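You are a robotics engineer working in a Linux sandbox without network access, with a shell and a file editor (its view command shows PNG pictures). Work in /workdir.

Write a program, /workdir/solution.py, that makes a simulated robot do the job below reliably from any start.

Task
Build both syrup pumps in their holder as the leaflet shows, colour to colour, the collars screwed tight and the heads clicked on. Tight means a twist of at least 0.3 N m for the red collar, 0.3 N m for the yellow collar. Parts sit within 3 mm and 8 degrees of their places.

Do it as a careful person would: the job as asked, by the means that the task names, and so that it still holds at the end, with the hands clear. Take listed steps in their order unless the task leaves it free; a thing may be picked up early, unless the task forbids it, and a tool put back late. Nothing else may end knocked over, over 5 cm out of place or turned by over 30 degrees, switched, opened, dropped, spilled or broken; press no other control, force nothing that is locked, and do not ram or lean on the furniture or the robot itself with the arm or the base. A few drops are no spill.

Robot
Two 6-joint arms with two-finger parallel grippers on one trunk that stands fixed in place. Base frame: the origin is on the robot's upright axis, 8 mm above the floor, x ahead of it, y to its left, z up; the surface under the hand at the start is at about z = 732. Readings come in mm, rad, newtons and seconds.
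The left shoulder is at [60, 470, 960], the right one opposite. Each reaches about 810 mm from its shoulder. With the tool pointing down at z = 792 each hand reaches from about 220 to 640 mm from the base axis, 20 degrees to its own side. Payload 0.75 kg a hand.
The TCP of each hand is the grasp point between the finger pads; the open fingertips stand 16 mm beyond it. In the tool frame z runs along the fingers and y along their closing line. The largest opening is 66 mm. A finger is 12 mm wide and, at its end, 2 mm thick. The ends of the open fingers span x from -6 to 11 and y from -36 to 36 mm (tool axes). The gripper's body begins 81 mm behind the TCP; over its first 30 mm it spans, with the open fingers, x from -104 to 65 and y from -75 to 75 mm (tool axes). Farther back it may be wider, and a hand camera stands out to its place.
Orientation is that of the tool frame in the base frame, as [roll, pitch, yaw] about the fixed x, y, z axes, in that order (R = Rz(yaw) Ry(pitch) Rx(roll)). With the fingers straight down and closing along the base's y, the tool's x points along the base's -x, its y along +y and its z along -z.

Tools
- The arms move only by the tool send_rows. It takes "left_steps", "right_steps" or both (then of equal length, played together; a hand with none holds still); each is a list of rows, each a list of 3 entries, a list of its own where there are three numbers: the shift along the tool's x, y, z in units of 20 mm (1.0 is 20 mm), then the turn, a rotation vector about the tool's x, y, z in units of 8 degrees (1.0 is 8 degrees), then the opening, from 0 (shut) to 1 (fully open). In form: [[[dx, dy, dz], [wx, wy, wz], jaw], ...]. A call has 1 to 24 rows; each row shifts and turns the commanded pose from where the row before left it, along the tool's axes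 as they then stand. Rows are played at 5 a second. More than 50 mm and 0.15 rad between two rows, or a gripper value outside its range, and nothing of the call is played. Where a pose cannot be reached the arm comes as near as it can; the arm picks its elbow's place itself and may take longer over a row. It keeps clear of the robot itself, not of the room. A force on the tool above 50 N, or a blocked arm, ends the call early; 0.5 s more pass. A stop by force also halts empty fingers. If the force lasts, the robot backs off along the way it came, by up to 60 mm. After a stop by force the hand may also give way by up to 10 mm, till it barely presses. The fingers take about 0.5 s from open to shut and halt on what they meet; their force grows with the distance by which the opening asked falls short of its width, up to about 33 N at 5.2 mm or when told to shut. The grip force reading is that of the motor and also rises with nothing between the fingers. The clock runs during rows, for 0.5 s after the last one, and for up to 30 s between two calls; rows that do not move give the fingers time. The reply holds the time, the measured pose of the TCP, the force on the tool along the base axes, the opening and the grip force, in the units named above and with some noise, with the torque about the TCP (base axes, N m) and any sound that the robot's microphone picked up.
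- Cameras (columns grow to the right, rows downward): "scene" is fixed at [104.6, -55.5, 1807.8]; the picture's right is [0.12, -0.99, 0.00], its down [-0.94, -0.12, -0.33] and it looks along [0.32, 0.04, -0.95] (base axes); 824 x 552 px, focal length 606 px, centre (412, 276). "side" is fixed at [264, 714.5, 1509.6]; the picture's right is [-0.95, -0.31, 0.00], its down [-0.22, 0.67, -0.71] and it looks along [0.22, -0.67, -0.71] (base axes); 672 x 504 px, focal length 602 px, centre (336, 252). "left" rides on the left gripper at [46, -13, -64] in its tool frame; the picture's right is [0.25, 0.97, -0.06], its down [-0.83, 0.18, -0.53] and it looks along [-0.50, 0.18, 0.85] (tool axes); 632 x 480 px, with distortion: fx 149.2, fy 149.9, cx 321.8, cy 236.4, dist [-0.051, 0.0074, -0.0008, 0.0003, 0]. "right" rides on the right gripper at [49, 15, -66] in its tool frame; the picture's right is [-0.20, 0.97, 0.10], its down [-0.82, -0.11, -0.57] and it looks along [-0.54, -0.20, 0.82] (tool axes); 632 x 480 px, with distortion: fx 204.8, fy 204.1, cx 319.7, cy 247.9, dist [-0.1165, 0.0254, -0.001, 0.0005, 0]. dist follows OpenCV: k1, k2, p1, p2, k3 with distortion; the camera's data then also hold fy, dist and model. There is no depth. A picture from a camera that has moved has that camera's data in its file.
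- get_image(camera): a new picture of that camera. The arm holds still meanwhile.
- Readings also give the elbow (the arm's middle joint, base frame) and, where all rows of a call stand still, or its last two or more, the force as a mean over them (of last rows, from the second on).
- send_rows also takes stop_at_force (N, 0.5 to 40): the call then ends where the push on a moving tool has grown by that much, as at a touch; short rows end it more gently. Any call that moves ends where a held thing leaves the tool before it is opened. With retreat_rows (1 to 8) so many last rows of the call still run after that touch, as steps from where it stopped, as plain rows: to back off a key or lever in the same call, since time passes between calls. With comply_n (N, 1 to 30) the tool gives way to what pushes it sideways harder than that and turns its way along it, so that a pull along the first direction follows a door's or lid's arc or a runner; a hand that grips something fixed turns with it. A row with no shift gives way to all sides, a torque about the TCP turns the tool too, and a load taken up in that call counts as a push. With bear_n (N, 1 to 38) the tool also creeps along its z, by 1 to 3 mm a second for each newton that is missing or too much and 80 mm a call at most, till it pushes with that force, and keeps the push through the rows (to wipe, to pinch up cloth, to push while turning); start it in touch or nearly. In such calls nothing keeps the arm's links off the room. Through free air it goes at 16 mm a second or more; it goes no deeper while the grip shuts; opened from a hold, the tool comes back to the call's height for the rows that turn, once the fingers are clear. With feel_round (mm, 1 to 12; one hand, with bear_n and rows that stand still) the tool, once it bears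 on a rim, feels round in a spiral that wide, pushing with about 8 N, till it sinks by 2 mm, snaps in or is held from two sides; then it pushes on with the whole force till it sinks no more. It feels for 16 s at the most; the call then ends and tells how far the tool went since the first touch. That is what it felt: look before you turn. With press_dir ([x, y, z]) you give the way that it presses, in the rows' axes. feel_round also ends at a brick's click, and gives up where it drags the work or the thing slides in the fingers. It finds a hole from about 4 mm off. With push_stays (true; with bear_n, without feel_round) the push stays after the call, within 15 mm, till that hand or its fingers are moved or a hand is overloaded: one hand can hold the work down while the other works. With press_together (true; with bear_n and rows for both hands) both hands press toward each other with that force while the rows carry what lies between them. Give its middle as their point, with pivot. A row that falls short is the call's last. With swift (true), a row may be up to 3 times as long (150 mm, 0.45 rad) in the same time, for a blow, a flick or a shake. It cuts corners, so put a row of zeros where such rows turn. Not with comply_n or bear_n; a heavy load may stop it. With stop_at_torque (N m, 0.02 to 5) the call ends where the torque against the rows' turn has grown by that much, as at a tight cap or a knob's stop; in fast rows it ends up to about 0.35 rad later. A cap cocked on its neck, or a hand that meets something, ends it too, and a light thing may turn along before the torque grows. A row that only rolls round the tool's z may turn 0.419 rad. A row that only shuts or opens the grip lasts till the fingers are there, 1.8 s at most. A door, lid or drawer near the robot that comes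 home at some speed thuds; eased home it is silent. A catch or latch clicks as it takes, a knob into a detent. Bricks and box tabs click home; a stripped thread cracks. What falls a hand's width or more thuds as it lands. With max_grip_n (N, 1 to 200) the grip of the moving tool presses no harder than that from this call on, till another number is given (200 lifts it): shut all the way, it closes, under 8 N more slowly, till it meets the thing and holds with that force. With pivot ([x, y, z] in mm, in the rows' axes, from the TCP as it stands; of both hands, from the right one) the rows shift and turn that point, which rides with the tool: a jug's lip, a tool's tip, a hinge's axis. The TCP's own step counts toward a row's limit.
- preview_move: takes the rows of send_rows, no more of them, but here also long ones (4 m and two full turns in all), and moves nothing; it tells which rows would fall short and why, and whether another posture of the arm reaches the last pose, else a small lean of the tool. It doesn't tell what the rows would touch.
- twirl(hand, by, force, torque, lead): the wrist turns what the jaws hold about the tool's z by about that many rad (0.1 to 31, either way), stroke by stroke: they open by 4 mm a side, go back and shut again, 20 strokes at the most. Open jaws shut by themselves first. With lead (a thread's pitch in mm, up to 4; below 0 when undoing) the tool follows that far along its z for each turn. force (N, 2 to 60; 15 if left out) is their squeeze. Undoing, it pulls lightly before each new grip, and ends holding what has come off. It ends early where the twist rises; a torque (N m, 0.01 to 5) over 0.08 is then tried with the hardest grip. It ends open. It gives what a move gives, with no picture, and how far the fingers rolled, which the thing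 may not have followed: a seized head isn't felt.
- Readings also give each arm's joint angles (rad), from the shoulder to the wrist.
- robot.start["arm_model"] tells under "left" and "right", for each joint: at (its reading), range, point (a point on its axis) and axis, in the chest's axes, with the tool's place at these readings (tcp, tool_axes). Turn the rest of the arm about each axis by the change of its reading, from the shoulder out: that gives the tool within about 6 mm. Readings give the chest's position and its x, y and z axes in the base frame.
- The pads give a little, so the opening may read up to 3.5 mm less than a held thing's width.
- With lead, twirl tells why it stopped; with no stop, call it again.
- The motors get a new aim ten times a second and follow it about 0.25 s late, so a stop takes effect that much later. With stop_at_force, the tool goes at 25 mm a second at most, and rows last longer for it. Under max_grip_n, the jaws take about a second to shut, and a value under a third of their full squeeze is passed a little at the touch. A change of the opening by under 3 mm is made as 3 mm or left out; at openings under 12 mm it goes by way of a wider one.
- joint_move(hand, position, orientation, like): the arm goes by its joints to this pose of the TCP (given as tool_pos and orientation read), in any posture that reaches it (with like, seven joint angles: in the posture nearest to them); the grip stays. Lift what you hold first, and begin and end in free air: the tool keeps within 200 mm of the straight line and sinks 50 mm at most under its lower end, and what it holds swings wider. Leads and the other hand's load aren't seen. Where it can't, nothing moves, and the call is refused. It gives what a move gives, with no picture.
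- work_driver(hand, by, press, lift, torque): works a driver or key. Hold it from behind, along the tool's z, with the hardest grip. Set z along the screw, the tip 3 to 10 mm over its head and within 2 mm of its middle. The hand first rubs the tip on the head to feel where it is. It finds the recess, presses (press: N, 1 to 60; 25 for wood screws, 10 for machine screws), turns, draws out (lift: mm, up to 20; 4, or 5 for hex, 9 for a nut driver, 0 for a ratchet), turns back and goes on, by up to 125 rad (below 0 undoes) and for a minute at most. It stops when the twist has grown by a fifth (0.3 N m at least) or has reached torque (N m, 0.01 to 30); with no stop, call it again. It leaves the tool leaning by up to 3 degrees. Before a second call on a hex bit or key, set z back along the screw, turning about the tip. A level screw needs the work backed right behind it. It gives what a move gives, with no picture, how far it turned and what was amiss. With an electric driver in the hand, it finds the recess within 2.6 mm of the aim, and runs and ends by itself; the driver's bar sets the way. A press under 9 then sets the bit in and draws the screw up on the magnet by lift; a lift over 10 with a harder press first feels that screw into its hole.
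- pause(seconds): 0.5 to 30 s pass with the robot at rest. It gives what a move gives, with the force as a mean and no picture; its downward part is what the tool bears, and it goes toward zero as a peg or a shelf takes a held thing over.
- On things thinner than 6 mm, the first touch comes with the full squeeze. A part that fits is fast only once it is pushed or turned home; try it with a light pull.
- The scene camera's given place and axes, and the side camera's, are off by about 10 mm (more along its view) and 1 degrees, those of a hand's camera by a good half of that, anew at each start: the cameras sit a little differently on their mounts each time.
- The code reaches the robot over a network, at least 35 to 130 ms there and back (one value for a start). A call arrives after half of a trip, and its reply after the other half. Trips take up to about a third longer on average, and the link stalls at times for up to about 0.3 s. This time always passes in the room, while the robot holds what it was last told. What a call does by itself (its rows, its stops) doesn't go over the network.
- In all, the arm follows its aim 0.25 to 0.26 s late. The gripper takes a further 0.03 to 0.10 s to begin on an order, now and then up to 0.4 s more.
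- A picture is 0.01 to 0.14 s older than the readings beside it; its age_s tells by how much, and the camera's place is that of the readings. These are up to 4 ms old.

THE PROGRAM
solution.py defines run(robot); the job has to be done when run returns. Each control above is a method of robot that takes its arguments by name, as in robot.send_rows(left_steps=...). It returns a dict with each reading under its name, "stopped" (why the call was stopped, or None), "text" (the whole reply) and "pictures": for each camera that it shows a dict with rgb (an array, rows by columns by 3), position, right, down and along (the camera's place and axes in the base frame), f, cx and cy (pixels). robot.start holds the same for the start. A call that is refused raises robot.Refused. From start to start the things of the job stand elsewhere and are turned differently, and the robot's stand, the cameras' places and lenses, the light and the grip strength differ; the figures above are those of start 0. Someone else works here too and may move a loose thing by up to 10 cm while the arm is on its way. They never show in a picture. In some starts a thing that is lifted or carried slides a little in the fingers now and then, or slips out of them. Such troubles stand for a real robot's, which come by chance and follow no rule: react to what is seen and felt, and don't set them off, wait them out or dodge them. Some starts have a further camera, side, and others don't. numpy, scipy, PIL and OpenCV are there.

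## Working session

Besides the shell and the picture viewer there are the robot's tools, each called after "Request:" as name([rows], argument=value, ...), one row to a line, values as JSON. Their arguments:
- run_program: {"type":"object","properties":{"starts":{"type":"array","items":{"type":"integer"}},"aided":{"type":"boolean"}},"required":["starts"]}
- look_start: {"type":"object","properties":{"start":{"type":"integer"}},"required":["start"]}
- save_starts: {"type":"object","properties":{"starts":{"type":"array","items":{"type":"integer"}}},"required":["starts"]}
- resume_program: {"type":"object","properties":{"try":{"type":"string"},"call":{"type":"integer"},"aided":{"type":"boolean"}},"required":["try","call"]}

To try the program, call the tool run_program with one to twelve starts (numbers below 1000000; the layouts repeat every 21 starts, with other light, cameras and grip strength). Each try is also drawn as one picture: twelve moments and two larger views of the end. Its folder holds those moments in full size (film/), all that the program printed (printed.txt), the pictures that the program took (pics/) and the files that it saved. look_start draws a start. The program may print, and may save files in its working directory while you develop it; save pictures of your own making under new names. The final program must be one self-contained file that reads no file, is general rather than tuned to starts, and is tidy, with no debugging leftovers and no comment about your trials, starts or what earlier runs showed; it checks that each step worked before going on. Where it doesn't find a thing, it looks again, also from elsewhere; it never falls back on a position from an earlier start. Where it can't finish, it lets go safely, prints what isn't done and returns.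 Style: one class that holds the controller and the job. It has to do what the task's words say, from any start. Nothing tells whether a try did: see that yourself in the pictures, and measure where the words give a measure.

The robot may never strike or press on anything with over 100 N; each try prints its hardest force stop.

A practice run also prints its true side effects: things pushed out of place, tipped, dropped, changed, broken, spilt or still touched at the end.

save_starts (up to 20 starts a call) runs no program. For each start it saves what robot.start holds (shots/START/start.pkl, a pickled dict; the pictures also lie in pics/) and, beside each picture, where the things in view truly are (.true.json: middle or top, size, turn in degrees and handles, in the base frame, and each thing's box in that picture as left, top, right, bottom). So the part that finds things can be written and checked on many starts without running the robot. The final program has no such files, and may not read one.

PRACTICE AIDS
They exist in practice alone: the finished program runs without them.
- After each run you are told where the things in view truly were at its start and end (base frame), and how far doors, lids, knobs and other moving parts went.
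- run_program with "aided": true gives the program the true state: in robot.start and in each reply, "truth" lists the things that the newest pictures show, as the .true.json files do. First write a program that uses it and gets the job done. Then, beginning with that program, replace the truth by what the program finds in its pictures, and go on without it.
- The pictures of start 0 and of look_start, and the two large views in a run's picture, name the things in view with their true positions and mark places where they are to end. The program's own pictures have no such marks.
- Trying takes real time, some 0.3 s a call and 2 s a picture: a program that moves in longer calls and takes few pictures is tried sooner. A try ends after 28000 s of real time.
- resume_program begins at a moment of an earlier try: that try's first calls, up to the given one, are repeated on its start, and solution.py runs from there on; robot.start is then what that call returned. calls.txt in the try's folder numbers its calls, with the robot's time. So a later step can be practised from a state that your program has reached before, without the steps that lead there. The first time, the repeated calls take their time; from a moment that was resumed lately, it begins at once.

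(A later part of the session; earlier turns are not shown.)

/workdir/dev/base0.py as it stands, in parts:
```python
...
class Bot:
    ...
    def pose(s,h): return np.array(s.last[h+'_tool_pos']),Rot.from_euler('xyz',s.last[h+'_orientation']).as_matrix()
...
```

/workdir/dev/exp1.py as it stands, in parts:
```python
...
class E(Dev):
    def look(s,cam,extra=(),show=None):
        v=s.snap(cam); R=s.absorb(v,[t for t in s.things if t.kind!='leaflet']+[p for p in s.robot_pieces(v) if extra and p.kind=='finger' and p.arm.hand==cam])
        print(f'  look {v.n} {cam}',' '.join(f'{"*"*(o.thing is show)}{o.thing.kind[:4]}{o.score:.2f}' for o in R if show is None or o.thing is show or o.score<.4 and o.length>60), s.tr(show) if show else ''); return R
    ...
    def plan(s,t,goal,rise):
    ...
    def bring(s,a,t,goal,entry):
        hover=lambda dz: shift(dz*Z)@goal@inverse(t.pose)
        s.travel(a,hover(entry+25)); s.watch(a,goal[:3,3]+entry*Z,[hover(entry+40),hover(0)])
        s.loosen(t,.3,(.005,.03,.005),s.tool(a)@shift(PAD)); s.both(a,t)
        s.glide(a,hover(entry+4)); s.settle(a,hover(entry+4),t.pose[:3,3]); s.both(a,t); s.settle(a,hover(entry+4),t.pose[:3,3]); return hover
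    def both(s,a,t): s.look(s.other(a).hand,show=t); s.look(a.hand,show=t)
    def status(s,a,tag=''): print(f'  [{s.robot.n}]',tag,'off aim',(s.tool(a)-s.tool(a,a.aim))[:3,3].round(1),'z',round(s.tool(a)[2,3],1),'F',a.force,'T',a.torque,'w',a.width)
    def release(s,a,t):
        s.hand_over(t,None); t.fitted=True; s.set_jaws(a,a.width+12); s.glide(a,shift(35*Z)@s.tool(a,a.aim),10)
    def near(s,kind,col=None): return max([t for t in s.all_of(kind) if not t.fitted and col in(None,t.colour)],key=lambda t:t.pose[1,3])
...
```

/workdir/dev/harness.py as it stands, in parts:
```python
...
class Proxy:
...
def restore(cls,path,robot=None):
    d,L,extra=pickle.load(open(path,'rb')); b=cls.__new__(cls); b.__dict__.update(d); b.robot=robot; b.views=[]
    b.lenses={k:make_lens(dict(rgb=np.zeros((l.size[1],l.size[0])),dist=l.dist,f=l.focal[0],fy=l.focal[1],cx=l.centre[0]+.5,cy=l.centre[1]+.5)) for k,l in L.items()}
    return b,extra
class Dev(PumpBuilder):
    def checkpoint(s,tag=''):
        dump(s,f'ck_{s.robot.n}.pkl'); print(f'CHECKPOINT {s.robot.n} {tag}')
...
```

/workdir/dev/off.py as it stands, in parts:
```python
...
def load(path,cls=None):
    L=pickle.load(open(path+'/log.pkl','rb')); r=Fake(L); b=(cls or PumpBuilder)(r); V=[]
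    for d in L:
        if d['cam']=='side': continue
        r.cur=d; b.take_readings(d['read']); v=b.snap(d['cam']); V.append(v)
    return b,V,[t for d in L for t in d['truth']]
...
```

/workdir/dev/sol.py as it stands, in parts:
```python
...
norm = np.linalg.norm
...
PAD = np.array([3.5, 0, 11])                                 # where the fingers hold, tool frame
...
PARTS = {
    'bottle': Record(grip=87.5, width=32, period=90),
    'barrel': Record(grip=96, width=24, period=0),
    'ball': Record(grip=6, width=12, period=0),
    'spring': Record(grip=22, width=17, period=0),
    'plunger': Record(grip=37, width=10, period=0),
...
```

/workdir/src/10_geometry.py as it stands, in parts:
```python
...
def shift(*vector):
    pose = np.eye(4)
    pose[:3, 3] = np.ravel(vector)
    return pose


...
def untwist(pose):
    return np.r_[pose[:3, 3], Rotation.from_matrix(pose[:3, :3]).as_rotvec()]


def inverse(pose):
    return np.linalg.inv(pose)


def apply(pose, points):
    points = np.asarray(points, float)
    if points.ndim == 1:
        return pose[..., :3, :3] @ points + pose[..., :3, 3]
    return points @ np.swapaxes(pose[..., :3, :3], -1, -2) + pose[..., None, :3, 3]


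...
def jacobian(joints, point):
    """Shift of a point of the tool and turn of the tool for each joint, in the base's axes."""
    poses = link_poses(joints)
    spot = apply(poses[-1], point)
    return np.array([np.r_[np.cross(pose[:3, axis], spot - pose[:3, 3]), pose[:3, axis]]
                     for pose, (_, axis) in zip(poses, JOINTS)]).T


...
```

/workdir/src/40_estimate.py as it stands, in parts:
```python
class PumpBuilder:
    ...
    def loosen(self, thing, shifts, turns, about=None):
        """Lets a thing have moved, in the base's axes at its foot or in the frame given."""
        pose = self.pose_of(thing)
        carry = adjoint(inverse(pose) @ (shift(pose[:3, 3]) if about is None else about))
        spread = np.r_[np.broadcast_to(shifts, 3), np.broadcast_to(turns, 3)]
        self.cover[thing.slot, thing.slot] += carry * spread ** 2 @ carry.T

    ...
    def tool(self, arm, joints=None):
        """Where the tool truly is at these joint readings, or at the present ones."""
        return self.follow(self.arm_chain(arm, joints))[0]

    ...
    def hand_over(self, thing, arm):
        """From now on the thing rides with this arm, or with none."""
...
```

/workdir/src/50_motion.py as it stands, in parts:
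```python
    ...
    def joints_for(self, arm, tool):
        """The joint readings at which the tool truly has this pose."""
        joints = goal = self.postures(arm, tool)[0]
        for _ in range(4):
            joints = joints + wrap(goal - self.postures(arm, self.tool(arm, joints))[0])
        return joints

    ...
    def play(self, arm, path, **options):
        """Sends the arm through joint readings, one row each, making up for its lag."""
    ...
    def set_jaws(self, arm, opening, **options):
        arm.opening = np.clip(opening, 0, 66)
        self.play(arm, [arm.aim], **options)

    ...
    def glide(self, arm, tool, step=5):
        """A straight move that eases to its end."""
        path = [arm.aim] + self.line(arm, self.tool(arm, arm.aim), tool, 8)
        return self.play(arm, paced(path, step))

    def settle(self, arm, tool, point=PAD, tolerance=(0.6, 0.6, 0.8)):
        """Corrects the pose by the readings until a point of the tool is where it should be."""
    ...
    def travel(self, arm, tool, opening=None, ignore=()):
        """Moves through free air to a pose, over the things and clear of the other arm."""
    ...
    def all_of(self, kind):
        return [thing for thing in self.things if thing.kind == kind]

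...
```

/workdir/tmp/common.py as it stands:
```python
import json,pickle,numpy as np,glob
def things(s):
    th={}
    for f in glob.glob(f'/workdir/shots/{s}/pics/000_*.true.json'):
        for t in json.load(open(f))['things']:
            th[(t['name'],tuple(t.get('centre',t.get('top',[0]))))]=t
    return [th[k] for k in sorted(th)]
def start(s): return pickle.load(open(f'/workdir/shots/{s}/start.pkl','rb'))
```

```bash
cd /workdir && cat src/50_motion.py
```

```text
    # ------------------------------------------------------------ moving

    def shoulder(self, arm):
        return self.stand.pose @ shift(SHOULDERS[arm.hand]) @ arm.errors[0].pose

    def postures(self, arm, tools):
        """Rough joint angles for an array of tool poses, and which of them are in easy reach."""
        joints = solve_joints(inverse(self.shoulder(arm)) @ tools)
        return joints, ((joints > JOINT_LOW) & (joints < JOINT_HIGH)).all(-1)

    def joints_for(self, arm, tool):
        """The joint readings at which the tool truly has this pose."""
        joints = goal = self.postures(arm, tool)[0]
        for _ in range(4):
            joints = joints + wrap(goal - self.postures(arm, self.tool(arm, joints))[0])
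        return joints

    def take_command(self, arm):
        """Rows count from the last command; this makes it a known one without moving the arm."""
        arm.aim, arm.way, arm.trim = arm.joints, np.zeros(6), np.zeros(6)
        arm.command = link_poses(arm.aim + joint_lag(arm.aim, arm.way))[-1]
        self.take_readings(self.robot.joint_move(
            hand=arm.hand, position=(arm.command[:3, 3] + SHOULDERS[arm.hand]).tolist(),
            orientation=Rotation.from_matrix(arm.command[:3, :3]).as_euler('xyz').tolist()))

    def play(self, arm, path, **options):
        """Sends the arm through joint readings, one row each, making up for its lag."""
        for start in range(0, len(path), 24):
            rows = []
            for joints in path[start:start + 24]:
                change = joints - arm.aim
                arm.aim, arm.way = joints, np.where(abs(change) > 2e-4, np.sign(change), arm.way)
                command = link_poses(joints + joint_lag(joints, arm.way) + arm.trim)[-1]
                step, arm.command = untwist(inverse(arm.command) @ command), command
                rows.append([(step[:3] / 20).tolist(), (step[3:] / np.radians(8)).tolist(),
                             float(arm.opening / 66)])
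            self.take_readings(self.robot.send_rows(**{f'{arm.hand}_steps': rows}, **options))
            if self.reply['stopped']:
                self.take_command(arm)
                return False
        return True

    def set_jaws(self, arm, opening, **options):
        arm.opening = np.clip(opening, 0, 66)
        self.play(arm, [arm.aim], **options)

    def rebase(self, arm):
        """Takes where the arm has got to as its aim, keeping the command as it is."""
        arm.trim, arm.aim = arm.trim + arm.aim - arm.joints, arm.joints

    def line(self, arm, start, end, step):
        gap = untwist(inverse(start) @ end)
        count = int(np.ceil(max(norm(gap[:3]), 250 * norm(gap[3:]), 0.01) / step))
        return [self.joints_for(arm, pose)
                for pose in between(start, end, np.arange(1, count + 1) / count)]

    def glide(self, arm, tool, step=5):
        """A straight move that eases to its end."""
        path = [arm.aim] + self.line(arm, self.tool(arm, arm.aim), tool, 8)
        return self.play(arm, paced(path, step))

    def settle(self, arm, tool, point=PAD, tolerance=(0.6, 0.6, 0.8)):
        """Corrects the pose by the readings until a point of the tool is where it should be."""
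        weights = np.r_[1 / np.array(tolerance), [45] * 3]
        for _ in range(7):
            now = self.tool(arm)
            error = weights * np.r_[apply(tool, point) - apply(now, point),
                                    untwist(tool @ inverse(now))[3:]]
            self.rebase(arm)
            if max(norm(error[:2]), abs(error[2]), norm(error[3:])) < 1:
                return True
            if norm(error[:3] * tolerance) > 15 or abs(arm.trim).max() > 0.06:
                break
            rates = weights[:, None] * jacobian(arm.joints, point)
            step = np.linalg.solve(rates.T @ rates + np.diag([30, 60, 90, 30, 30, 20]) ** 2,
                                   rates.T @ error)
            step[abs(step) < 4e-4] = 0
            self.play(arm, [arm.aim + 0.6 * step, arm.aim + 0.9 * step])
        return False

    def travel(self, arm, tool, opening=None, ignore=()):
        """Moves through free air to a pose, over the things and clear of the other arm."""
        path = self.route(arm, tool, ignore)
        if path is None:
            self.rest(self.other(arm))
            path = self.route(arm, tool, ignore)
        if path is None:
            raise RuntimeError(f'the {arm.hand} arm finds no free way')
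        if opening is not None:
            arm.opening = min(opening, 66)
        arm.trim = arm.trim * 0.3
        return self.play(arm, paced(path, 24 if arm.held else 36))

    def other(self, arm):
        return self.arms['left' if arm.hand == 'right' else 'right']

    def rest(self, arm):
        home = shift(270, 500 * arm.side, 290) @ attitude(0, 0.1)
        path = self.route(arm, home)
        if path is not None and norm(self.tool(arm)[:3, 3] - home[:3, 3]) > 30:
            self.play(arm, paced(path, 24 if arm.held else 36))

    # ------------------------------------------------------------ planning

    def relief(self, ignore=()):
        """A height map of what stands on the table, widened by each of the margins."""
        clouds = [PLATFORM] + [
            apply(thing.pose, self.size_of(thing) * solid.points) for thing in self.things
            if thing.arm is None and thing not in ignore
            for solid in model(thing.kind, thing.colour).solids]
        clouds += [apply(holder.pose, corners((-900, 740 * side, 0), (900, 1500 * side, 900)))
                   for holder in self.all_of('holder') for side in (1, -1)]
        heights = np.zeros(MAP_SIZE[::-1], np.int16)
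        for cloud in sorted(clouds, key=lambda points: points[:, 2].max()):
            cells = np.round((cloud[:, :2] - MAP_CORNER) / MAP_CELL).astype(np.int32)
            cv2.fillConvexPoly(heights, cv2.convexHull(cells), round(cloud[:, 2].max()))
        layers = [heights]
        for growth in np.diff(MARGINS) // MAP_CELL:
            disc = cv2.getStructuringElement(cv2.MORPH_ELLIPSE, (2 * growth + 1,) * 2)
            layers.append(cv2.dilate(layers[-1], disc))
        return np.dstack(layers)

    def all_of(self, kind):
        return [thing for thing in self.things if thing.kind == kind]

    def clouds(self, arm, tools, width, loaded=False):
        """Points of the fingers (with their load) and of the rest of the arm at tool poses."""
        pieces = [apply(pose, skin(kind, side))
                  for kind, side, pose in self.hand_pieces(arm, width)]
        load = [apply(arm.held.pose, self.scale * skin(arm.held.kind, arm.held.colour))
                ] if loaded and arm.held else []
        forearms = self.shoulder(arm) @ link_poses(self.postures(arm, tools)[0])[2]
        return (apply(tools, np.vstack(pieces[:2] + load)),
                np.concatenate([apply(tools, np.vstack(pieces[2:])),
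                                apply(forearms, skin('forearm'))], -2))

    def clearance(self, arm, tools, width, relief, loaded=False):
        """The sideways room around the arm at tool poses; negative where it collides."""
        fingers, body = self.clouds(arm, tools, width, loaded)
        return np.minimum(room_around(relief, fingers + Z), room_around(relief, body - 4 * Z) - 2)

    def gap_to_other(self, arm, tools, others=None):
        other = self.other(arm)
        theirs = self.clouds(other, self.tool(other) if others is None else others, 66, True)
        mine = self.clouds(arm, tools, 66, True)
        tree = cKDTree(np.concatenate(theirs, -2).reshape(-1, 3))
        return tree.query(np.concatenate(mine, -2), distance_upper_bound=80)[0].min(-1)

    def route(self, arm, goal, ignore=()):
        """Joint readings along the lowest way to a pose that leaves room, or None."""
        start, relief = self.tool(arm, arm.aim), self.relief(ignore)
        ends, width = np.array([start, goal]), arm.width if arm.held else 66
        least_gap = min(45, self.gap_to_other(arm, start) - 3)
        end_room = np.minimum(self.clearance(arm, ends, width, relief, True), 16)
        best_room, best = -1, None
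        for level in (0, 130, 180, 230, 280, 340):
            rises = np.maximum(level - ends[:, 2, 3], 0)
            tops = [self.raised(arm, pose, rise) for pose, rise in zip(ends, rises)]
            first, last = (self.joints_for(arm, pose) for pose in tops)
            across = np.linspace(first, last, int(abs(last - first).max() / 0.04) + 2)
            up, down = self.line(arm, start, tops[0], 20), self.line(arm, tops[1], goal, 20)
            path = np.array([arm.aim, *up, *across, *down])
            tools = np.array([self.tool(arm, joints) for joints in path])
            if (abs(np.diff(path, axis=0)).max() > 0.5
                    or self.gap_to_other(arm, tools).min() < least_gap):
                continue
            to_ends = norm(tools[:, None, :3, 3] - ends[:, :3, 3], axis=2)
            tools[:, 2, 3] -= np.minimum(to_ends.min(1) / 3, 20)
            wanted = np.minimum((end_room + to_ends / 4).min(1) - 7, 20)
            spare = (self.clearance(arm, tools, width, relief, True) - wanted).min()
            if spare >= 0:
                return path
            if spare + 12 > best_room:
                best_room, best = spare + 12, path
        return best

    def raised(self, arm, tool, rise):
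        """The pose lifted, and drawn toward the shoulder as far as the reach asks for."""
        inward = (self.shoulder(arm)[:3, 3] - tool[:3, 3]) * (1, 1, 0)
        options = np.array([shift(rise * (Z + pull * inward / norm(inward))) @ tool
                            for pull in (0, 0.15, 0.3, 0.5, 0.8)])
        return options[np.argmax(self.postures(arm, options)[0][:, 2] > JOINT_LOW[2])]

    def merits(self, arm, tools, width, relief, rise):
        """How good each tool pose is to work at, coming down by rise; -inf where it won't do."""
        joints, usable = self.postures(arm, tools)
        above, usable_above = self.postures(arm, shift(rise * Z) @ tools)
        usable &= usable_above & (tools[..., 2, 2] < -0.1)
        room = np.full(usable.shape, -1.0)
        room[usable] = self.clearance(arm, tools[usable], width, relief)
        elbow, wrist = np.moveaxis(np.minimum(joints, above)[..., [2, 4]], -1, 0)
        merit = (-12 / np.maximum(room + 1, 1) - 8 * np.maximum(1 - elbow, 0) ** 2
                 - 8 * np.maximum(0.65 - wrist, 0) ** 2 - 0.3 * joints[..., 3] ** 2
                 - 0.1 * joints[..., 5] ** 2 - 3 * (1 + tools[..., 2, 2]))
        return np.where(room >= 0, merit, -np.inf)
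```

```bash
cd /workdir && cat dev/exp1.py dev/harness.py dev/build.sh solution.py dev/show.py
```

```text
from harness import *
rad=np.radians
class E(Dev):
    def look(s,cam,extra=(),show=None):
        v=s.snap(cam); R=s.absorb(v,[t for t in s.things if t.kind!='leaflet']+[p for p in s.robot_pieces(v) if extra and p.kind=='finger' and p.arm.hand==cam])
        print(f'  look {v.n} {cam}',' '.join(f'{"*"*(o.thing is show)}{o.thing.kind[:4]}{o.score:.2f}' for o in R if show is None or o.thing is show or o.score<.4 and o.length>60), s.tr(show) if show else ''); return R
    def survey(s):
        for a in s.arms.values(): s.take_command(a)
        for a in s.arms.values(): s.rest(a)
        s.seed_truth(s.snap('scene'))
        for a in s.arms.values():
            for x,y,z,ps,th in [(400,400,250,0,15),(480,480,220,70,0),(450,250,220,-90,0),(440,100,220,-40,30),(400,60,210,-100,15),(330,150,210,10,-5)]:
                s.travel(a,shift(x,y*a.side,z)@attitude(a.side*rad(ps),rad(th))); print('lag',(a.aim-a.joints)*1e3); s.look(a.hand,True)
            s.rest(a)
        s.checkpoint('survey')
    def settle(s,*a,**k):
        n=s.robot.n; r=super().settle(*a,**k); print('  settle',r,s.robot.n-n,a[0].trim*1e3); return r
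    def plan(s,t,goal,rise):
        sp=PARTS[t.kind]; G=shift(sp.grip*s.scale*Z)@attitude(HEADINGS[None],TILTS[:,None]); best=(-np.inf,)
        r1=s.relief([t]); r2=s.relief([t]+[x for x in s.things if x.fitted and norm(x.pose[:2,3]-goal[:2,3])<20]); w=sp.width*s.scale
        for a in s.arms.values():
            A=s.merits(a,t.pose@G,w+16,r1,50); B=s.merits(a,goal@G,w+10,r2,rise); k=np.arange(36)
            M=A[:,:,None]+B[:,None,:]+np.where((k[:,None]-k)%max(sp.period//10,1)==0,0,-np.inf)
            if t.kind=='head': M[:,abs(np.sin(HEADINGS))>.78]=-np.inf
            i,j,l=np.unravel_index(M.argmax(),M.shape)
            if M.max()>best[0]: best=(M.max(),a,G[i,j],goal@turn(2,HEADINGS[l]-HEADINGS[j]),np.degrees(TILTS[i]))
        print('plan',t.kind,best[0],best[1].hand,best[4]); return best[1:4]
    def pick(s,a,t,G,force=200):
        w=PARTS[t.kind].width*s.scale
        s.travel(a,shift(45*Z)@t.pose@G,w+16); s.loosen(t,(2,2,0),0); s.look(a.hand,show=t)
        s.glide(a,shift(14*Z)@t.pose@G,10); s.settle(a,shift(14*Z)@t.pose@G,tolerance=(1.2,1.2,1.5)); s.look(a.hand,show=t)
        s.glide(a,t.pose@G); s.settle(a,t.pose@G); s.look(a.hand,show=t)
        s.set_jaws(a,0,max_grip_n=force); print('grip',a.width,w,s.reply[a.hand+'_grasp_force'])
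        s.hand_over(t,a); s.loosen(t,(.7,1.5,.7),(.03,.05,.03),s.tool(a)@shift(PAD))
        s.glide(a,shift(45*Z)@s.tool(a),10); print('lifted',a.width,(a.aim-a.joints)*1e3); s.look(a.hand,show=t); print('in hand',untwist(G@t.pose)*[1,1,1,57,57,57])
    def watch(s,a,point,tools):
        o=s.other(a); H=HEADINGS[None,None]; T=rad([40,50,60,70])[None,:,None]; D=np.array([70,110,160,220])
        C=shift(point)@attitude(H,T)@np.array([shift(-22,0,-d) for d in D])[:,None,None]
        m=s.merits(o,C,66,s.relief(),0); m=m+3*(1+C[...,2,2])-D[:,None,None]/60+2*np.sin(T)-2*np.cos(H-np.arctan2(tools[0][1,2]-tools[0][1,0],tools[0][0,2]-tools[0][0,0]))**2
        rel=s.relief()
        for k in np.argsort(-m.ravel()):
            c=C.reshape(-1,4,4)[k]
            if m.ravel()[k]>-99 and s.gap_to_other(o,c,np.array(tools))>55 and s.clearance(o,shift(-15*Z)@c,66,rel)>20: print('watch',np.unravel_index(k,m.shape)); return s.travel(o,c,66)
    def bring(s,a,t,goal,entry):
        hover=lambda dz: shift(dz*Z)@goal@inverse(t.pose)
        s.travel(a,hover(entry+25)); s.watch(a,goal[:3,3]+entry*Z,[hover(entry+40),hover(0)])
        s.loosen(t,.3,(.005,.03,.005),s.tool(a)@shift(PAD)); s.both(a,t)
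        s.glide(a,hover(entry+4)); s.settle(a,hover(entry+4),t.pose[:3,3]); s.both(a,t); s.settle(a,hover(entry+4),t.pose[:3,3]); return hover
    def both(s,a,t): s.look(s.other(a).hand,show=t); s.look(a.hand,show=t)
    def status(s,a,tag=''): print(f'  [{s.robot.n}]',tag,'off aim',(s.tool(a)-s.tool(a,a.aim))[:3,3].round(1),'z',round(s.tool(a)[2,3],1),'F',a.force,'T',a.torque,'w',a.width)
    def release(s,a,t):
        s.hand_over(t,None); t.fitted=True; s.set_jaws(a,a.width+12); s.glide(a,shift(35*Z)@s.tool(a,a.aim),10)
    def near(s,kind,col=None): return max([t for t in s.all_of(kind) if not t.fitted and col in(None,t.colour)],key=lambda t:t.pose[1,3])
def run(robot):
    b=E(Proxy(robot)); b.survey(); s=b.scale
    h=b.all_of('holder')[0]; t=b.near('bottle','red'); goal=h.pose@shift(0,50*s,4*s)
    a,G,goal=b.plan(t,goal,60); b.pick(a,t,G); hover=b.bring(a,t,goal,32*s)
    b.glide(a,hover(20)); b.status(a); b.glide(a,hover(0)); b.status(a); b.both(a,t); b.release(a,t); b.loosen(t,1,.02); b.both(a,t); b.checkpoint('bottle')
    bt=t; t=b.near('barrel'); goal=bt.pose@shift(0,0,7.8*s)
    a,G,goal=b.plan(t,goal,115); b.pick(a,t,G); hover=b.bring(a,t,goal,86.2*s)
    b.glide(a,hover(51*s+4)); b.settle(a,hover(51*s+4),apply(t.pose,35*Z)); b.both(a,t); b.settle(a,hover(51*s+4),apply(t.pose,35*Z))
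    for z in (40,20,1): b.glide(a,hover(z)); b.status(a)
    b.both(a,t); b.release(a,t); b.loosen(t,1,.02); b.both(a,t); b.checkpoint('barrel')
"""dev wrapper: logging, checkpoints, truth"""
import os; os.environ['OPENBLAS_NUM_THREADS']='1'
import sys,pickle,time,re,json,traceback; sys.path[:0]=['/workdir/dev','/workdir/tmp']
from off import *
cv2.setNumThreads(1)
class Proxy:
    def __init__(s,r,n=0): s.r=r; s.n=n; s.start=r.start; s.Refused=r.Refused; s.truth=r.start.get('truth') or []; s.rgb=None
    def __getattr__(s,name):
        f=getattr(s.r,name)
        def g(**kw):
            s.n+=1; out=f(**kw)
            if name=='get_image': s.truth=out.get('truth') or []; s.rgb=out['pictures'][kw['camera']]['rgb']
            else:
                if out.get('stopped'): print(f'  [{s.n}] STOP',out['stopped'])
                ex=[l for l in out['text'].split('\n') if not re.match(r'(left|right)(_| joints allow)|time_s|chest',l) and l.strip()]
                ex=[l for l in ex if not re.match(r'\d+ rows? (was |were )?played\.?$|Done\.?$',l)]
                if ex and s.verbose: print(f'  [{s.n}]',' | '.join(ex)[:400])
            return out
        return g
    verbose=True
def dump(b,path,**extra):
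    d={k:v for k,v in b.__dict__.items() if k not in('robot','lenses','reply','views')}
    pickle.dump((d,{k:Record(**{a:x for a,x in vars(l).items() if a!='rays'}) for k,l in b.lenses.items()},extra),open(path,'wb'))
def restore(cls,path,robot=None):
    d,L,extra=pickle.load(open(path,'rb')); b=cls.__new__(cls); b.__dict__.update(d); b.robot=robot; b.views=[]
    b.lenses={k:make_lens(dict(rgb=np.zeros((l.size[1],l.size[0])),dist=l.dist,f=l.focal[0],fy=l.focal[1],cx=l.centre[0]+.5,cy=l.centre[1]+.5)) for k,l in L.items()}
    return b,extra
class Dev(PumpBuilder):
    def checkpoint(s,tag=''):
        dump(s,f'ck_{s.robot.n}.pkl'); print(f'CHECKPOINT {s.robot.n} {tag}')
    def snap(s,camera):
        v=super().snap(camera); v.n=s.robot.n; os.makedirs('v',exist_ok=True)
        cv2.imwrite(f'v/{v.n}.jpg',s.robot.rgb[...,::-1],[cv2.IMWRITE_JPEG_QUALITY,97,cv2.IMWRITE_JPEG_SAMPLING_FACTOR,cv2.IMWRITE_JPEG_SAMPLING_FACTOR_444])
        dump(s,f'v/{v.n}.pkl',camera=camera,joints=v.joints,widths=v.widths); return v
    def centre(s,t):
        m=model(t.kind,t.colour); return apply(s.pose_of(t),m.middle*s.scale)-s.stand.pose[:3,3]
    def tr(s,t):
        c=s.centre(t); T=[x for x in s.robot.truth if t.kind in x['name']]
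        if not T: return 'no truth'
        x=min(T,key=lambda x:norm(x['centre']-c)); P=s.pose_of(t)
        return f"{t.kind} est {c.round(1)} base z {P[2,3]:.1f} axis {np.degrees(P[:2,2]).round(1)} true-est {(x['centre']-c).round(1)} size {x['size']} z {np.round(np.array(x.get('foot_top_z',0))+s.stand.pose[2,3],1)} yaw {x['yaw']}"
    def seed_truth(s,v):
        st=int(os.getcwd().split('start')[-1])
        for k,c,p in true_poses(truth(st,s.robot.truth),SC[st%21]):
            t=s.add_thing(k,c,p); s.loosen(t,(1,1,.1),(.002,.002,.02))
        s.absorb(v,[t for t in s.things if t.kind!='leaflet']); best=None
        h=s.add_thing('holder',None,np.eye(4)); P=s.cover.copy(); N=[n.pose for n in s.nodes]; sc=s.scale
        def tryit(y,a):
            s.cover=P.copy(); s.scale=sc
            for n,p in zip(s.nodes,N): n.pose=p
            h.pose=shift(515,y,0)@turn(2,a); s.loosen(h,(30,50,0),(0,0,.1)); R=s.absorb(v,[h]); return R[0].score if R else 0
        print('holder',tryit(*max([(y,a) for y in (0,80,160) for a in (-.1,0,.1)],key=lambda x:tryit(*x))),untwist(h.pose))
def load_view(run,n,cls=None):
    b,e=restore(cls or PumpBuilder,f'{run}/v/{n}.pkl'); return b,view_of(b,run,n)
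def view_of(b,run,n):
    e=pickle.load(open(f'{run}/v/{n}.pkl','rb'))[2]; rgb=np.ascontiguousarray(cv2.imread(f'{run}/v/{n}.jpg')[...,::-1]); im,tb=develop(rgb)
    return Record(lens=b.lenses[e['camera']],image=im,table=tb,rgb=rgb,n=n,**e)
#!/bin/sh
cd /workdir; cat src/[0-9]*.py > dev/sol.py
import sys; sys.path.insert(0,'/workdir/dev')
from exp2 import run
import sys; sys.path.insert(0,'/workdir/dev')
from harness import *
import glob
# show.py run kind half n1 n2 ... : crops around the held/nearest thing, with overlay after absorbing
run=glob.glob(f'/workdir/runs/{sys.argv[1]}*')[0] if '/' not in sys.argv[1] else sys.argv[1]; kind=sys.argv[2]; half=int(sys.argv[3]); ims=[]
for n in sys.argv[4:]:
    raw=n.endswith('r'); pre=n.endswith('p'); n=int(n.rstrip('rp'))
    b,v=load_view(run,n); W=[t for t in b.things if t.kind!='leaflet']
    if not pre: R=b.absorb(v,W); print(n,v.camera,' '.join(f'{o.thing.kind[:4]}{o.score:.2f}' for o in R))
    k=max(1,round(210/half)) if half else 1
    im=cv2.resize(np.clip(v.rgb*(120/np.percentile(v.rgb,70)),0,255).astype(np.uint8),None,fx=k,fy=k,interpolation=cv2.INTER_CUBIC) if raw else overlay(b,v,k=k)
    if half:
        C=b.follow(b.camera_chain(v))[0]; t=min(b.all_of(kind),key=lambda t:min(norm(b.pose_of(t)[:2,3]-b.tool(a)[:2,3]) for a in b.arms.values()))
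        u=np.clip(project(v.lens,apply(inverse(C)@b.pose_of(t),model(t.kind,t.colour).middle*b.scale*(1.6 if kind in('barrel','bottle') else 1))),half,v.lens.size-half).astype(int)
        im=im[(u[1]-half)*k:(u[1]+half)*k,(u[0]-half)*k:(u[0]+half)*k]
    ims.append(im)
mont(ims,'/workdir/tmp/a.png',min(len(ims),4 if half else 3))
```

```bash
cd /workdir && cat dev/off.py dev/exp2.py dev/sub.py; ls runs; ls runs/009_start1; cat runs/009_start1/printed.txt | tail -80; cat shots/1/pics/*scene.true.json | head -80
```

```text
import sys,pickle,time; sys.path[:0]=['/workdir/dev','/workdir/tmp']
from sol import *
import sol
from common import things as truth_things
from mont import mont
np.set_printoptions(precision=2,suppress=True,linewidth=200)
SC={0: 1.048, 1: 1.07, 2: 1.009, 3: 1.048, 4: 0.961, 5: 1.04, 6: 0.93, 7: 0.943, 8: 0.974, 9: 0.952, 10: 1.0, 11: 0.978, 12: 0.939, 13: 1.035, 14: 0.935, 15: 1.07, 16: 0.957, 17: 0.97, 18: 1.057, 19: 1.022, 20: 1.078}
class Fake:
    def __init__(s,L):
        s.L=L; rd=dict(L[0]['read']); pics={}
        for c in ('scene','left','right'):
            d=next(d for d in L if d['cam']==c); pics[c]=d
            if c!='scene': rd.update({k:v for k,v in d['read'].items() if k.startswith(c)})
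        s.start=dict(rd,pictures=pics)
    def get_image(s,camera): return {'pictures':{camera:s.cur}}
def load(path,cls=None):
    L=pickle.load(open(path+'/log.pkl','rb')); r=Fake(L); b=(cls or PumpBuilder)(r); V=[]
    for d in L:
        if d['cam']=='side': continue
        r.cur=d; b.take_readings(d['read']); v=b.snap(d['cam']); V.append(v)
    return b,V,[t for d in L for t in d['truth']]
def truth(s,extra=()):
    T=[]
    for t in list(truth_things(s%21))+list(extra):
        if not any(u['name']==t['name'] and norm(np.subtract(u['centre'],t['centre'])[:2])<15 for u in T): T.append(t)
    return T
def unopp(im): return np.clip(cv2.transform(im,np.linalg.inv(OPPONENT))*1.25,0,255).astype(np.uint8)
def overlay(b,v,wanted=None,k=1,box=None):
    d,seen=b.sight(v,wanted or b.things); im=cv2.resize(unopp(v.image),None,fx=k,fy=k,interpolation=cv2.INTER_CUBIC)
    for o in seen:
        for u in o.pixels:
            x,y=np.round((u+.5)*k-.5).astype(int); im[y,x]=(0,255,0)
    return im if box is None else im[box[1]*k:box[3]*k,box[0]*k:box[2]*k]
def true_poses(T,sc):
    zs={}
    out=[]
    for t in T:
        n=t['name'].split(); kind=n[-1]; col={'red':'red','strawberry':'red','mango':'yellow','yellow':'yellow'}.get(n[0]); yaw=np.radians(t['yaw']); c=np.array(t['centre'],float)
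        if kind=='head': c=c+turn(2,yaw)[:3,1]*13.5*sc; yaw+=np.pi/2
        if kind=='leaflet': yaw+=np.pi/2; c=c-turn(2,yaw)[:3,0]*t['size'][1]/2
        if kind=='rack':
            bb=min((np.array(x['centre'])-c for x in T if 'ball' in x['name']),key=norm)
            if bb@turn(2,yaw)[:3,0]<0: yaw+=np.pi
        out.append((kind,col,shift(c[0],c[1],19.3*sc*(kind=='ball'))@turn(2,yaw)))
    return out
from harness import *
def run(robot):
    np.set_printoptions(precision=1,suppress=True,linewidth=200)
    b=Dev(Proxy(robot)); b.robot.verbose=False; a=b.arms['left']; b.take_command(a); b.take_command(b.other(a)); b.rest(b.other(a))
    st=int(os.getcwd().split('start')[-1]); f=open('out.txt','w'); B=turn(2,-.77)[:3,:3]
    for S in {1:(1,2),22:(3,5),43:(4,)}[st]:
        rng=np.random.default_rng(0); out=[]
        for k in range(9):
            T=shift(520,20,170)@attitude(-.75+rng.normal()*.3,.5+rng.normal()*.05); b.travel(a,shift(30*Z)@T); b.glide(a,T,8); E=[(apply(T,PAD)-apply(b.tool(a),PAD))@B]
            T=shift(*rng.normal(size=2),0)@T
            for it in range(5):
                e=apply(T,PAD)-apply(b.tool(a),PAD); E.append(e@B)
                if it==4: break
                J=jacobian(a.joints,PAD); dq=np.zeros(6)
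                if S==1:
                    b.rebase(a); W=np.r_[1/.6,1/.6,1/3,45,45,45]; R=W[:,None]*J; dq=np.linalg.solve(R.T@R+np.diag([30,200,300,60,30,20])**2,R.T@(W*np.r_[e,0,0,0])); dq[abs(dq)<np.array([.5,2,2,1.5,1.5,2])*1e-3]=0; b.play(a,[a.aim+.6*dq,a.aim+.9*dq])
                if S in(2,5):
                    dq=np.linalg.solve(J,np.r_[e*(.9,.9,.6),0,0,0])
                    if abs(dq[0])>6e-4: a.way[0]=np.sign(dq[0])
                    a.trim+=dq
                    b.play(a,[a.aim] if S==2 else [a.aim+[1e-4*(i%2),0,0,0,0,0] for i in range(5)])
                if S==3:
                    b.rebase(a); dq[[0,4]]=np.linalg.solve(J[:2][:,[0,4]],e[:2]); a.way[1:3]=0; dq[abs(dq)<np.array([.5,2,2,1.5,1.5,2])*1e-3]=0; b.play(a,[a.aim+.6*dq,a.aim+.9*dq])
                if S==4:
                    goal=shift(e*(.8,.8,.6))@b.tool(a,a.aim); q=b.joints_for(a,goal); up=b.joints_for(a,shift(10*Z)@goal)+[.003,0,0,0,0,0]; b.play(a,[up]+paced([up,q],5))
            out.append(E)
        out=np.array(out); print('S',S,'rms per step (radial,lateral,z)',*np.sqrt((out**2).mean(0)),'mean0',out[:,0].mean(0),file=f)
        for o in out[:4]: print('   ',*o,file=f)
    f.close()
import glob
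def sub(old,new,count=1):
    hits=[(f,open(f).read()) for f in sorted(glob.glob('/workdir/src/*.py'))]
    n=sum(t.count(old) for f,t in hits)
    assert n==count or (count==0 and n>0), (n,old)
    for f,t in hits:
        if old in t: open(f,'w').write(t.replace(old,new))
002_start1
004_start1
005_start1
005_start10
005_start18
006_start0
007_start42
007_start43
007_start44
007_start45
007_start46
007_start47
007_start48
007_start49
007_start50
007_start51
007_start53
007_start54
008_start1
009_start1
010_start1
011_start1
011_start22
012_start1
012_start22
012_start43
calls.txt
ck_139.pkl
ck_33.pkl
ck_83.pkl
film
film.png
pics
printed.txt
solution.py
v
  [77] left joints allow a turn about the tool's z of: [3.142, -2.967]
  [77]  off aim [1.5 0.2 3.6] z 114.8 F [ 0.5 -0.7  2.8] T [0.09 0.19 0.03] w 33.0
  look 78 right *bott0.80 bottle est [523.   20.2 803.5] base z 7.7 axis [-0.  0.] true-est [-1.  -0.2 -0.5] size [53.0, 53.0, 100.0] z [  6.3 107.3] yaw -7.0
  look 79 left *bott0.49 bottle est [523.   20.1 803.5] base z 7.7 axis [0.  0.1] true-est [-1.  -0.1 -0.5] size [53.0, 53.0, 100.0] z [  6.2 107.2] yaw -7.0
  [80] left joints allow a turn about the tool's z of: [3.142, -2.967]
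  [81] left joints allow a turn about the tool's z of: [3.142, -2.967]
  look 82 right *bott0.80 bottle est [522.7  19.5 800.4] base z 4.4 axis [-0.1 -0.5] true-est [-0.7  0.5 -0.4] size [53.0, 53.0, 100.0] z [  3.1 104.1] yaw -8.0
  look 83 left *bott0.68 bottle est [522.4  19.9 800. ] base z 4.1 axis [-0.3  0. ] true-est [-0.4  0.1  0. ] size [53.0, 53.0, 100.0] z [  3.2 104.2] yaw -8.0
CHECKPOINT 83 bottle
plan barrel -2.2468073933544055 left 29.999999999999996
  [84] left joints allow a turn about the tool's z of: [1.745, -4.363]
  look 85 left *barr0.75 barrel est [499.9 323.4 798.1] base z 0.0 axis [-0.  -0.1] true-est [ 0.1  0.6 -1.1] size [33.0, 32.0, 105.0] z [ -0.8 104.2] yaw 1.0
  [86] left joints allow a turn about the tool's z of: [1.571, -4.363]
  settle True 0 [ 2.95  0.76 -0.55 -0.96 -0.23  4.15]
  look 87 left *barr0.55 barrel est [499.9 323.4 798. ] base z 0.0 axis [-0.  -0.1] true-est [ 0.1  0.6 -1. ] size [33.0, 32.0, 105.0] z [ -0.7 104.3] yaw 1.0
  [88] left joints allow a turn about the tool's z of: [1.571, -4.363]
  settle True 0 [ 1.72  2.06 -4.52  4.63  2.77 -0.95]
  look 89 left *barr0.44 barrel est [499.9 323.4 797.9] base z 0.0 axis [-0.  -0.1] true-est [ 0.1  0.6 -0.9] size [33.0, 32.0, 105.0] z [ -0.7 104.3] yaw 1.0
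  [90] left joints allow a turn about the tool's z of: [1.571, -4.363]
grip 23.9 25.572188154505888 33.5
  [91] left joints allow a turn about the tool's z of: [1.745, -4.363]
lifted 23.9 [ -0.09  -4.01   8.32 -11.2   -4.51   5.59]
  look 92 left *barr0.00 barrel est [501.3 324.6 842.8] base z 45.0 axis [ 0.  -0.4] true-est [ 0.7  1.4 -0.8] size [33.0, 32.0, 105.0] z [ 43.4 149.4] yaw 0.0
in hand [-0.03 -1.13  0.45  0.01  0.19 -0.01]
  [93] left joints allow a turn about the tool's z of: [2.793, -3.142]
watch (np.int64(1), np.int64(3), np.int64(10))
  [94] right joints allow a turn about the tool's z of: [4.887, -1.047]
  look 95 right *barr0.53 hold0.27 barrel est [522.4  23.4 928.1] base z 130.5 axis [-0.1 -2.9] true-est [-0.4 -1.4 -0.1] size [33.0, 32.0, 105.0] z [129.5 235.5] yaw 12.0
  look 96 left *barr0.43 barrel est [522.6  22.3 928.2] base z 130.5 axis [-0.3 -2. ] true-est [-0.6 -0.3 -0.2] size [33.0, 32.0, 105.0] z [129.5 235.5] yaw 12.0
  [97] left joints allow a turn about the tool's z of: [2.793, -3.142]
  [98] left joints allow a turn about the tool's z of: [2.793, -3.142]
  [99] left joints allow a turn about the tool's z of: [2.793, -3.142]
  [100] left joints allow a turn about the tool's z of: [2.793, -3.142]
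  [101] left joints allow a turn about the tool's z of: [2.793, -3.142]
  [102] left joints allow a turn about the tool's z of: [2.793, -3.142]
  [103] left joints allow a turn about the tool's z of: [2.793, -3.142]
  [104] left joints allow a turn about the tool's z of: [2.793, -3.142]
  settle False 7 [ 2.12 -4.06 13.11  1.38 -3.57  2.49]
  look 105 right *barr0.62 hold0.02 barrel est [520.8  22.3 901.9] base z 104.3 axis [ 0.2 -0.8] true-est [-0.8 -0.3  0.1] size [33.0, 32.0, 105.0] z [103.5 208.5] yaw 12.0
  look 106 left *barr0.00 barrel est [520.7  22.3 901.9] base z 104.3 axis [ 0.2 -0.8] true-est [-0.7 -0.3  0.1] size [33.0, 32.0, 105.0] z [103.5 208.5] yaw 12.0
  [107] left joints allow a turn about the tool's z of: [2.793, -3.142]
  [108] left joints allow a turn about the tool's z of: [2.793, -3.142]
  [109] left joints allow a turn about the tool's z of: [2.793, -3.142]
  [110] left joints allow a turn about the tool's z of: [2.793, -3.142]
  [111] left joints allow a turn about the tool's z of: [2.793, -3.142]
  [112] left joints allow a turn about the tool's z of: [2.793, -3.142]
  [113] left joints allow a turn about the tool's z of: [2.793, -3.142]
  settle False 7 [ 4.06 -3.46  1.21  0.63 -5.46  0.46]
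  [114] left joints allow a turn about the tool's z of: [2.793, -3.142]
  [115] left joints allow a turn about the tool's z of: [2.793, -3.142]
  [116] left joints allow a turn about the tool's z of: [2.793, -3.142]
  [117] left joints allow a turn about the tool's z of: [2.793, -3.142]
  [118] left joints allow a turn about the tool's z of: [2.793, -3.142]
  [119] left joints allow a turn about the tool's z of: [2.793, -3.142]
  [120] left joints allow a turn about the tool's z of: [2.793, -3.142]
  [121] left joints allow a turn about the tool's z of: [2.793, -3.142]
  settle False 7 [-1.19 -2.28  6.92 -0.17  5.83  0.26]
  look 122 right *barr0.53 hold0.35 barrel est [520.8  23.  865.2] base z 67.6 axis [ 0.2 -0.6] true-est [ 0.2 -0.  -0.2] size [33.0, 32.0, 105.0] z [ 66.6 172.6] yaw 12.0
  look 123 left *barr0.48 barr0.35 barrel est [520.7  22.8 865.3] base z 67.6 axis [ 0.2 -0.6] true-est [ 0.3  0.2 -0.3] size [33.0, 32.0, 105.0] z [ 66.6 172.6] yaw 12.0
  [124] left joints allow a turn about the tool's z of: [2.793, -3.142]
  [125] left joints allow a turn about the tool's z of: [2.793, -3.142]
  [126] left joints allow a turn about the tool's z of: [2.793, -3.142]
  [127] left joints allow a turn about the tool's z of: [2.793, -3.142]
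  [128] left joints allow a turn about the tool's z of: [2.793, -3.142]
  [129] left joints allow a turn about the tool's z of: [2.793, -3.142]
  [130] left joints allow a turn about the tool's z of: [2.793, -3.142]
  settle False 7 [ 0.16 -0.25  1.55 -0.56 -1.49 -4.88]
  [131] left joints allow a turn about the tool's z of: [2.793, -3.142]
  [131]  off aim [ 0.4 -0.1 -2.3] z 163.1 F [ 1.6 -1.7  1.9] T [0.11 0.16 0.02] w 23.9
  [132] left joints allow a turn about the tool's z of: [2.793, -3.142]
  [132]  off aim [0.1 0.6 0.1] z 145.5 F [ 1.3 -0.8  2.6] T [ 0.19  0.1  -0.05] w 23.9
  [133] left joints allow a turn about the tool's z of: [2.793, -3.142]
  [133]  off aim [0.5 0.  0.3] z 126.7 F [ 0.3 -1.4  2.8] T [ 0.15  0.14 -0.02] w 23.9
  look 134 right *barr0.77 barrel est [522.9  19.8 811.4] base z 13.8 axis [-0.4  0.2] true-est [ 0.1  0.2 -0.4] size [33.0, 32.0, 105.0] z [ 12.7 118.7] yaw 12.0
  look 135 left *barr0.00 barrel est [522.9  19.8 811.4] base z 13.8 axis [-0.4  0.2] true-est [ 0.1 -0.8 -0.4] size [33.0, 32.0, 105.0] z [ 12.7 118.7] yaw 12.0
  [136] left joints allow a turn about the tool's z of: [2.793, -3.142]
  [137] left joints allow a turn about the tool's z of: [2.793, -3.142]
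  look 138 right *barr0.80 barrel est [522.6  18.6 810.7] base z 13.2 axis [-0.2 -0.9] true-est [-0.6  1.4 -0.7] size [33.0, 32.0, 105.0] z [ 12.7 117.7] yaw 13.0
  look 139 left rack0.15 rack0.16 bott0.12 *barr0.09 plun0.07 spri0.23 coll0.09 bott0.35 hold0.08 barrel est [522.6  18.5 810.7] base z 13.2 axis [-0.2 -0.9] true-est [-0.6  1.5 -0.7] size [33.0, 32.0, 105.0] z [ 12.7 117.7] yaw 13.0
CHECKPOINT 139 barrel
{"time_s": 0.0, "things": [{"name": "strawberry bottle", "centre": [451.0, 210.0, 795.0], "size": [53.0, 53.0, 100.0], "yaw": 5.0, "tilt": 0, "foot_top_z": [745.0, 846.0], "box": [282, 322, 326, 368]}, {"name": "pump barrel", "centre": [500.0, 324.0, 797.0], "size": [33.0, 32.0, 105.0], "yaw": 1.0, "tilt": 0, "foot_top_z": [745.0, 850.0], "box": [222, 339, 246, 361]}, {"name": "valve ball", "centre": [570.0, 154.0, 772.0], "size": [13.0, 13.0, 13.0], "yaw": -116.0, "tilt": 0, "foot_top_z": [766.0, 778.0], "box": [299, 277, 306, 284]}, {"name": "pump spring", "centre": [533.0, 413.0, 761.0], "size": [18.0, 17.0, 32.0], "yaw": -178.0, "tilt": 0, "foot_top_z": [745.0, 777.0], "box": [184, 359, 198, 371]}, {"name": "pump plunger", "centre": [415.0, 128.0, 773.0], "size": [18.0, 18.0, 56.0], "yaw": 13.0, "tilt": 0, "foot_top_z": [745.0, 801.0]}, {"name": "mango bottle", "centre": [377.0, -530.0, 795.0], "size": [53.0, 53.0, 100.0], "yaw": 2.0, "tilt": 0, "foot_top_z": [745.0, 846.0], "box": [631, 166, 678, 198]}, {"name": "pump barrel", "centre": [612.0, -251.0, 797.0], "size": [33.0, 32.0, 105.0], "yaw": -127.0, "tilt": 0, "foot_top_z": [745.0, 850.0], "box": [464, 143, 481, 174]}, {"name": "valve ball", "centre": [490.0, -215.0, 772.0], "size": [13.0, 13.0, 13.0], "yaw": -90.0, "tilt": 0, "foot_top_z": [766.0, 778.0], "box": [484, 220, 490, 226]}, {"name": "pump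 spring", "centre": [632.0, 40.0, 761.0], "size": [18.0, 17.0, 32.0], "yaw": 122.0, "tilt": 0, "foot_top_z": [745.0, 777.0], "box": [334, 221, 345, 235]}, {"name": "pump plunger", "centre": [348.0, -346.0, 773.0], "size": [18.0, 18.0, 56.0], "yaw": 149.0, "tilt": 0, "foot_top_z": [745.0, 801.0], "box": [575, 243, 587, 259]}, {"name": "red collar", "centre": [658.0, 145.0, 760.0], "size": [44.0, 44.0, 30.0], "yaw": 152.0, "tilt": 0, "foot_top_z": [745.0, 775.0], "box": [275, 232, 299, 256]}, {"name": "red pump head", "centre": [315.0, -102.0, 757.0], "size": [30.0, 59.0, 24.0], "yaw": 60.0, "tilt": 0, "foot_top_z": [745.0, 769.0], "box": [477, 313, 493, 343]}, {"name": "yellow collar", "centre": [735.0, -407.0, 760.0], "size": [44.0, 44.0, 30.0], "yaw": -1.0, "tilt": 0, "foot_top_z": [745.0, 775.0], "box": [491, 78, 512, 101]}, {"name": "yellow pump head", "centre": [405.0, -69.0, 757.0], "size": [30.0, 59.0, 24.0], "yaw": -154.0, "tilt": 0, "foot_top_z": [745.0, 769.0], "box": [436, 282, 457, 310]}, {"name": "drying rack", "centre": [490.0, -306.0, 763.0], "size": [246.0, 75.0, 36.0], "yaw": -90.0, "tilt": 0, "foot_top_z": [745.0, 781.0], "box": [462, 162, 573, 250]}, {"name": "drying rack", "centre": [611.0, 235.0, 763.0], "size": [246.0, 75.0, 36.0], "yaw": -116.0, "tilt": 0, "foot_top_z": [745.0, 781.0], "box": [194, 264, 321, 310]}]}
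```

View /workdir/start0/pics/000_scene.png

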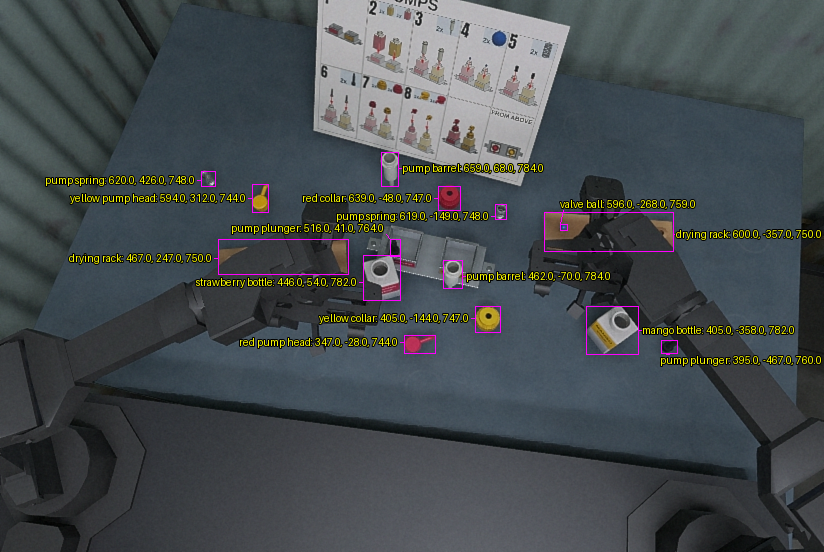

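```bash
cd /workdir && export OPENBLAS_NUM_THREADS=1 && python - <<'EOF'
import re
p='/workdir/src/50_motion.py'; t=open(p).read()
a=t.index('    def settle('); b=t.index('    def travel(')
t=t[:a]+'''    def settle(self, arm, tool, point=PAD, sideways=0.6, upright=2):
        """Corrects the command by the readings until a point of the tool is where it should be."""
        goal = self.joints_for(arm, tool)
        lean = untwist(tool @ inverse(self.tool(arm, arm.aim)))[3:]
        arm.trim, arm.aim = arm.trim + arm.aim - goal, goal
        for _ in range(5):
            error = apply(tool, point) - apply(self.tool(arm), point)
            if norm(error[:2]) < sideways and abs(error[2]) < upright and norm(lean) < 0.015:
                return True
            if norm(error) > 15 or abs(arm.trim).max() > 0.15:
                break
            step = np.linalg.solve(jacobian(arm.joints, point),
                                   np.r_[error * (0.9, 0.9, 0.35), lean])
            if abs(step[0]) > 6e-4:
                arm.way[0] = np.sign(step[0])
            arm.trim, lean = arm.trim + step, np.zeros(3)
            self.play(arm, [arm.aim])
        return False

'''+t[b:]
open(p,'w').write(t)
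EOF
sh dev/build.sh; ls runs/009_start1/v | head -5
cat > dev/exp3.py <<'EOF'
from exp1 import *
class F(E):
    def pick(s,a,t,G,force=200):
        w=PARTS[t.kind].width*s.scale
        s.travel(a,shift(45*Z)@t.pose@G,w+16); s.loosen(t,(2,2,0),0); s.look(a.hand,show=t)
        s.glide(a,shift(14*Z)@t.pose@G,10); s.settle(a,shift(14*Z)@t.pose@G,PAD,1.2,3); s.look(a.hand,show=t)
        s.glide(a,t.pose@G); s.settle(a,t.pose@G); s.look(a.hand,show=t)
        s.set_jaws(a,0,max_grip_n=force); print('grip',a.width,w,s.reply[a.hand+'_grasp_force'])
        s.hand_over(t,a); s.loosen(t,(.7,1.5,.7),(.03,.05,.03),s.tool(a)@shift(PAD))
        s.glide(a,shift(45*Z)@s.tool(a),10); print('lifted',a.width); s.look(a.hand,show=t); print('in hand',untwist(G@t.pose)*[1,1,1,57,57,57])
def resume(cls,run,n,robot):
    b,_=restore(cls,f'/workdir/runs/{run}/ck_{n}.pkl',Proxy(robot,n))
    if not hasattr(b.mounts['left'],'given'):
        k=min(int(f[:-4]) for f in os.listdir('/workdir/runs/009_start1/v')); m=pickle.load(open(f'/workdir/runs/009_start1/v/{k}.pkl','rb'))[0]['mounts']
        for c in m: b.mounts[c].given=m[c].pose
    return b
def run(robot):
    sys.stdout=open('log.txt','w',buffering=1)
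    b=resume(F,'009_start1',139,robot); s=b.scale
    bar=[t for t in b.all_of('barrel') if t.fitted][0]
    for kind,force,depth,rest in (('ball',12,-3,37),('spring',8,10,48),('plunger',20,24,70)):
        t=b.near(kind); goal=lambda: shift(apply(bar.pose,(98*s-depth)*Z))
        b.rest(b.arms['right'])
        a,G,g=b.plan(t,goal(),40); b.pick(a,t,G,force); hover=b.bring(a,t,g,max(depth,0))
        b.glide(a,hover(0)); b.status(a); b.both(a,t); b.release(a,t); t.pose=bar.pose@shift(rest*s*Z); b.loosen(t,(1,1,6),.02); b.both(a,t); b.checkpoint(kind)
EOF
sed -i 's/exp2/exp3/' solution.py
```

```text
105.jpg
105.pkl
106.jpg
106.pkl
12.jpg
```

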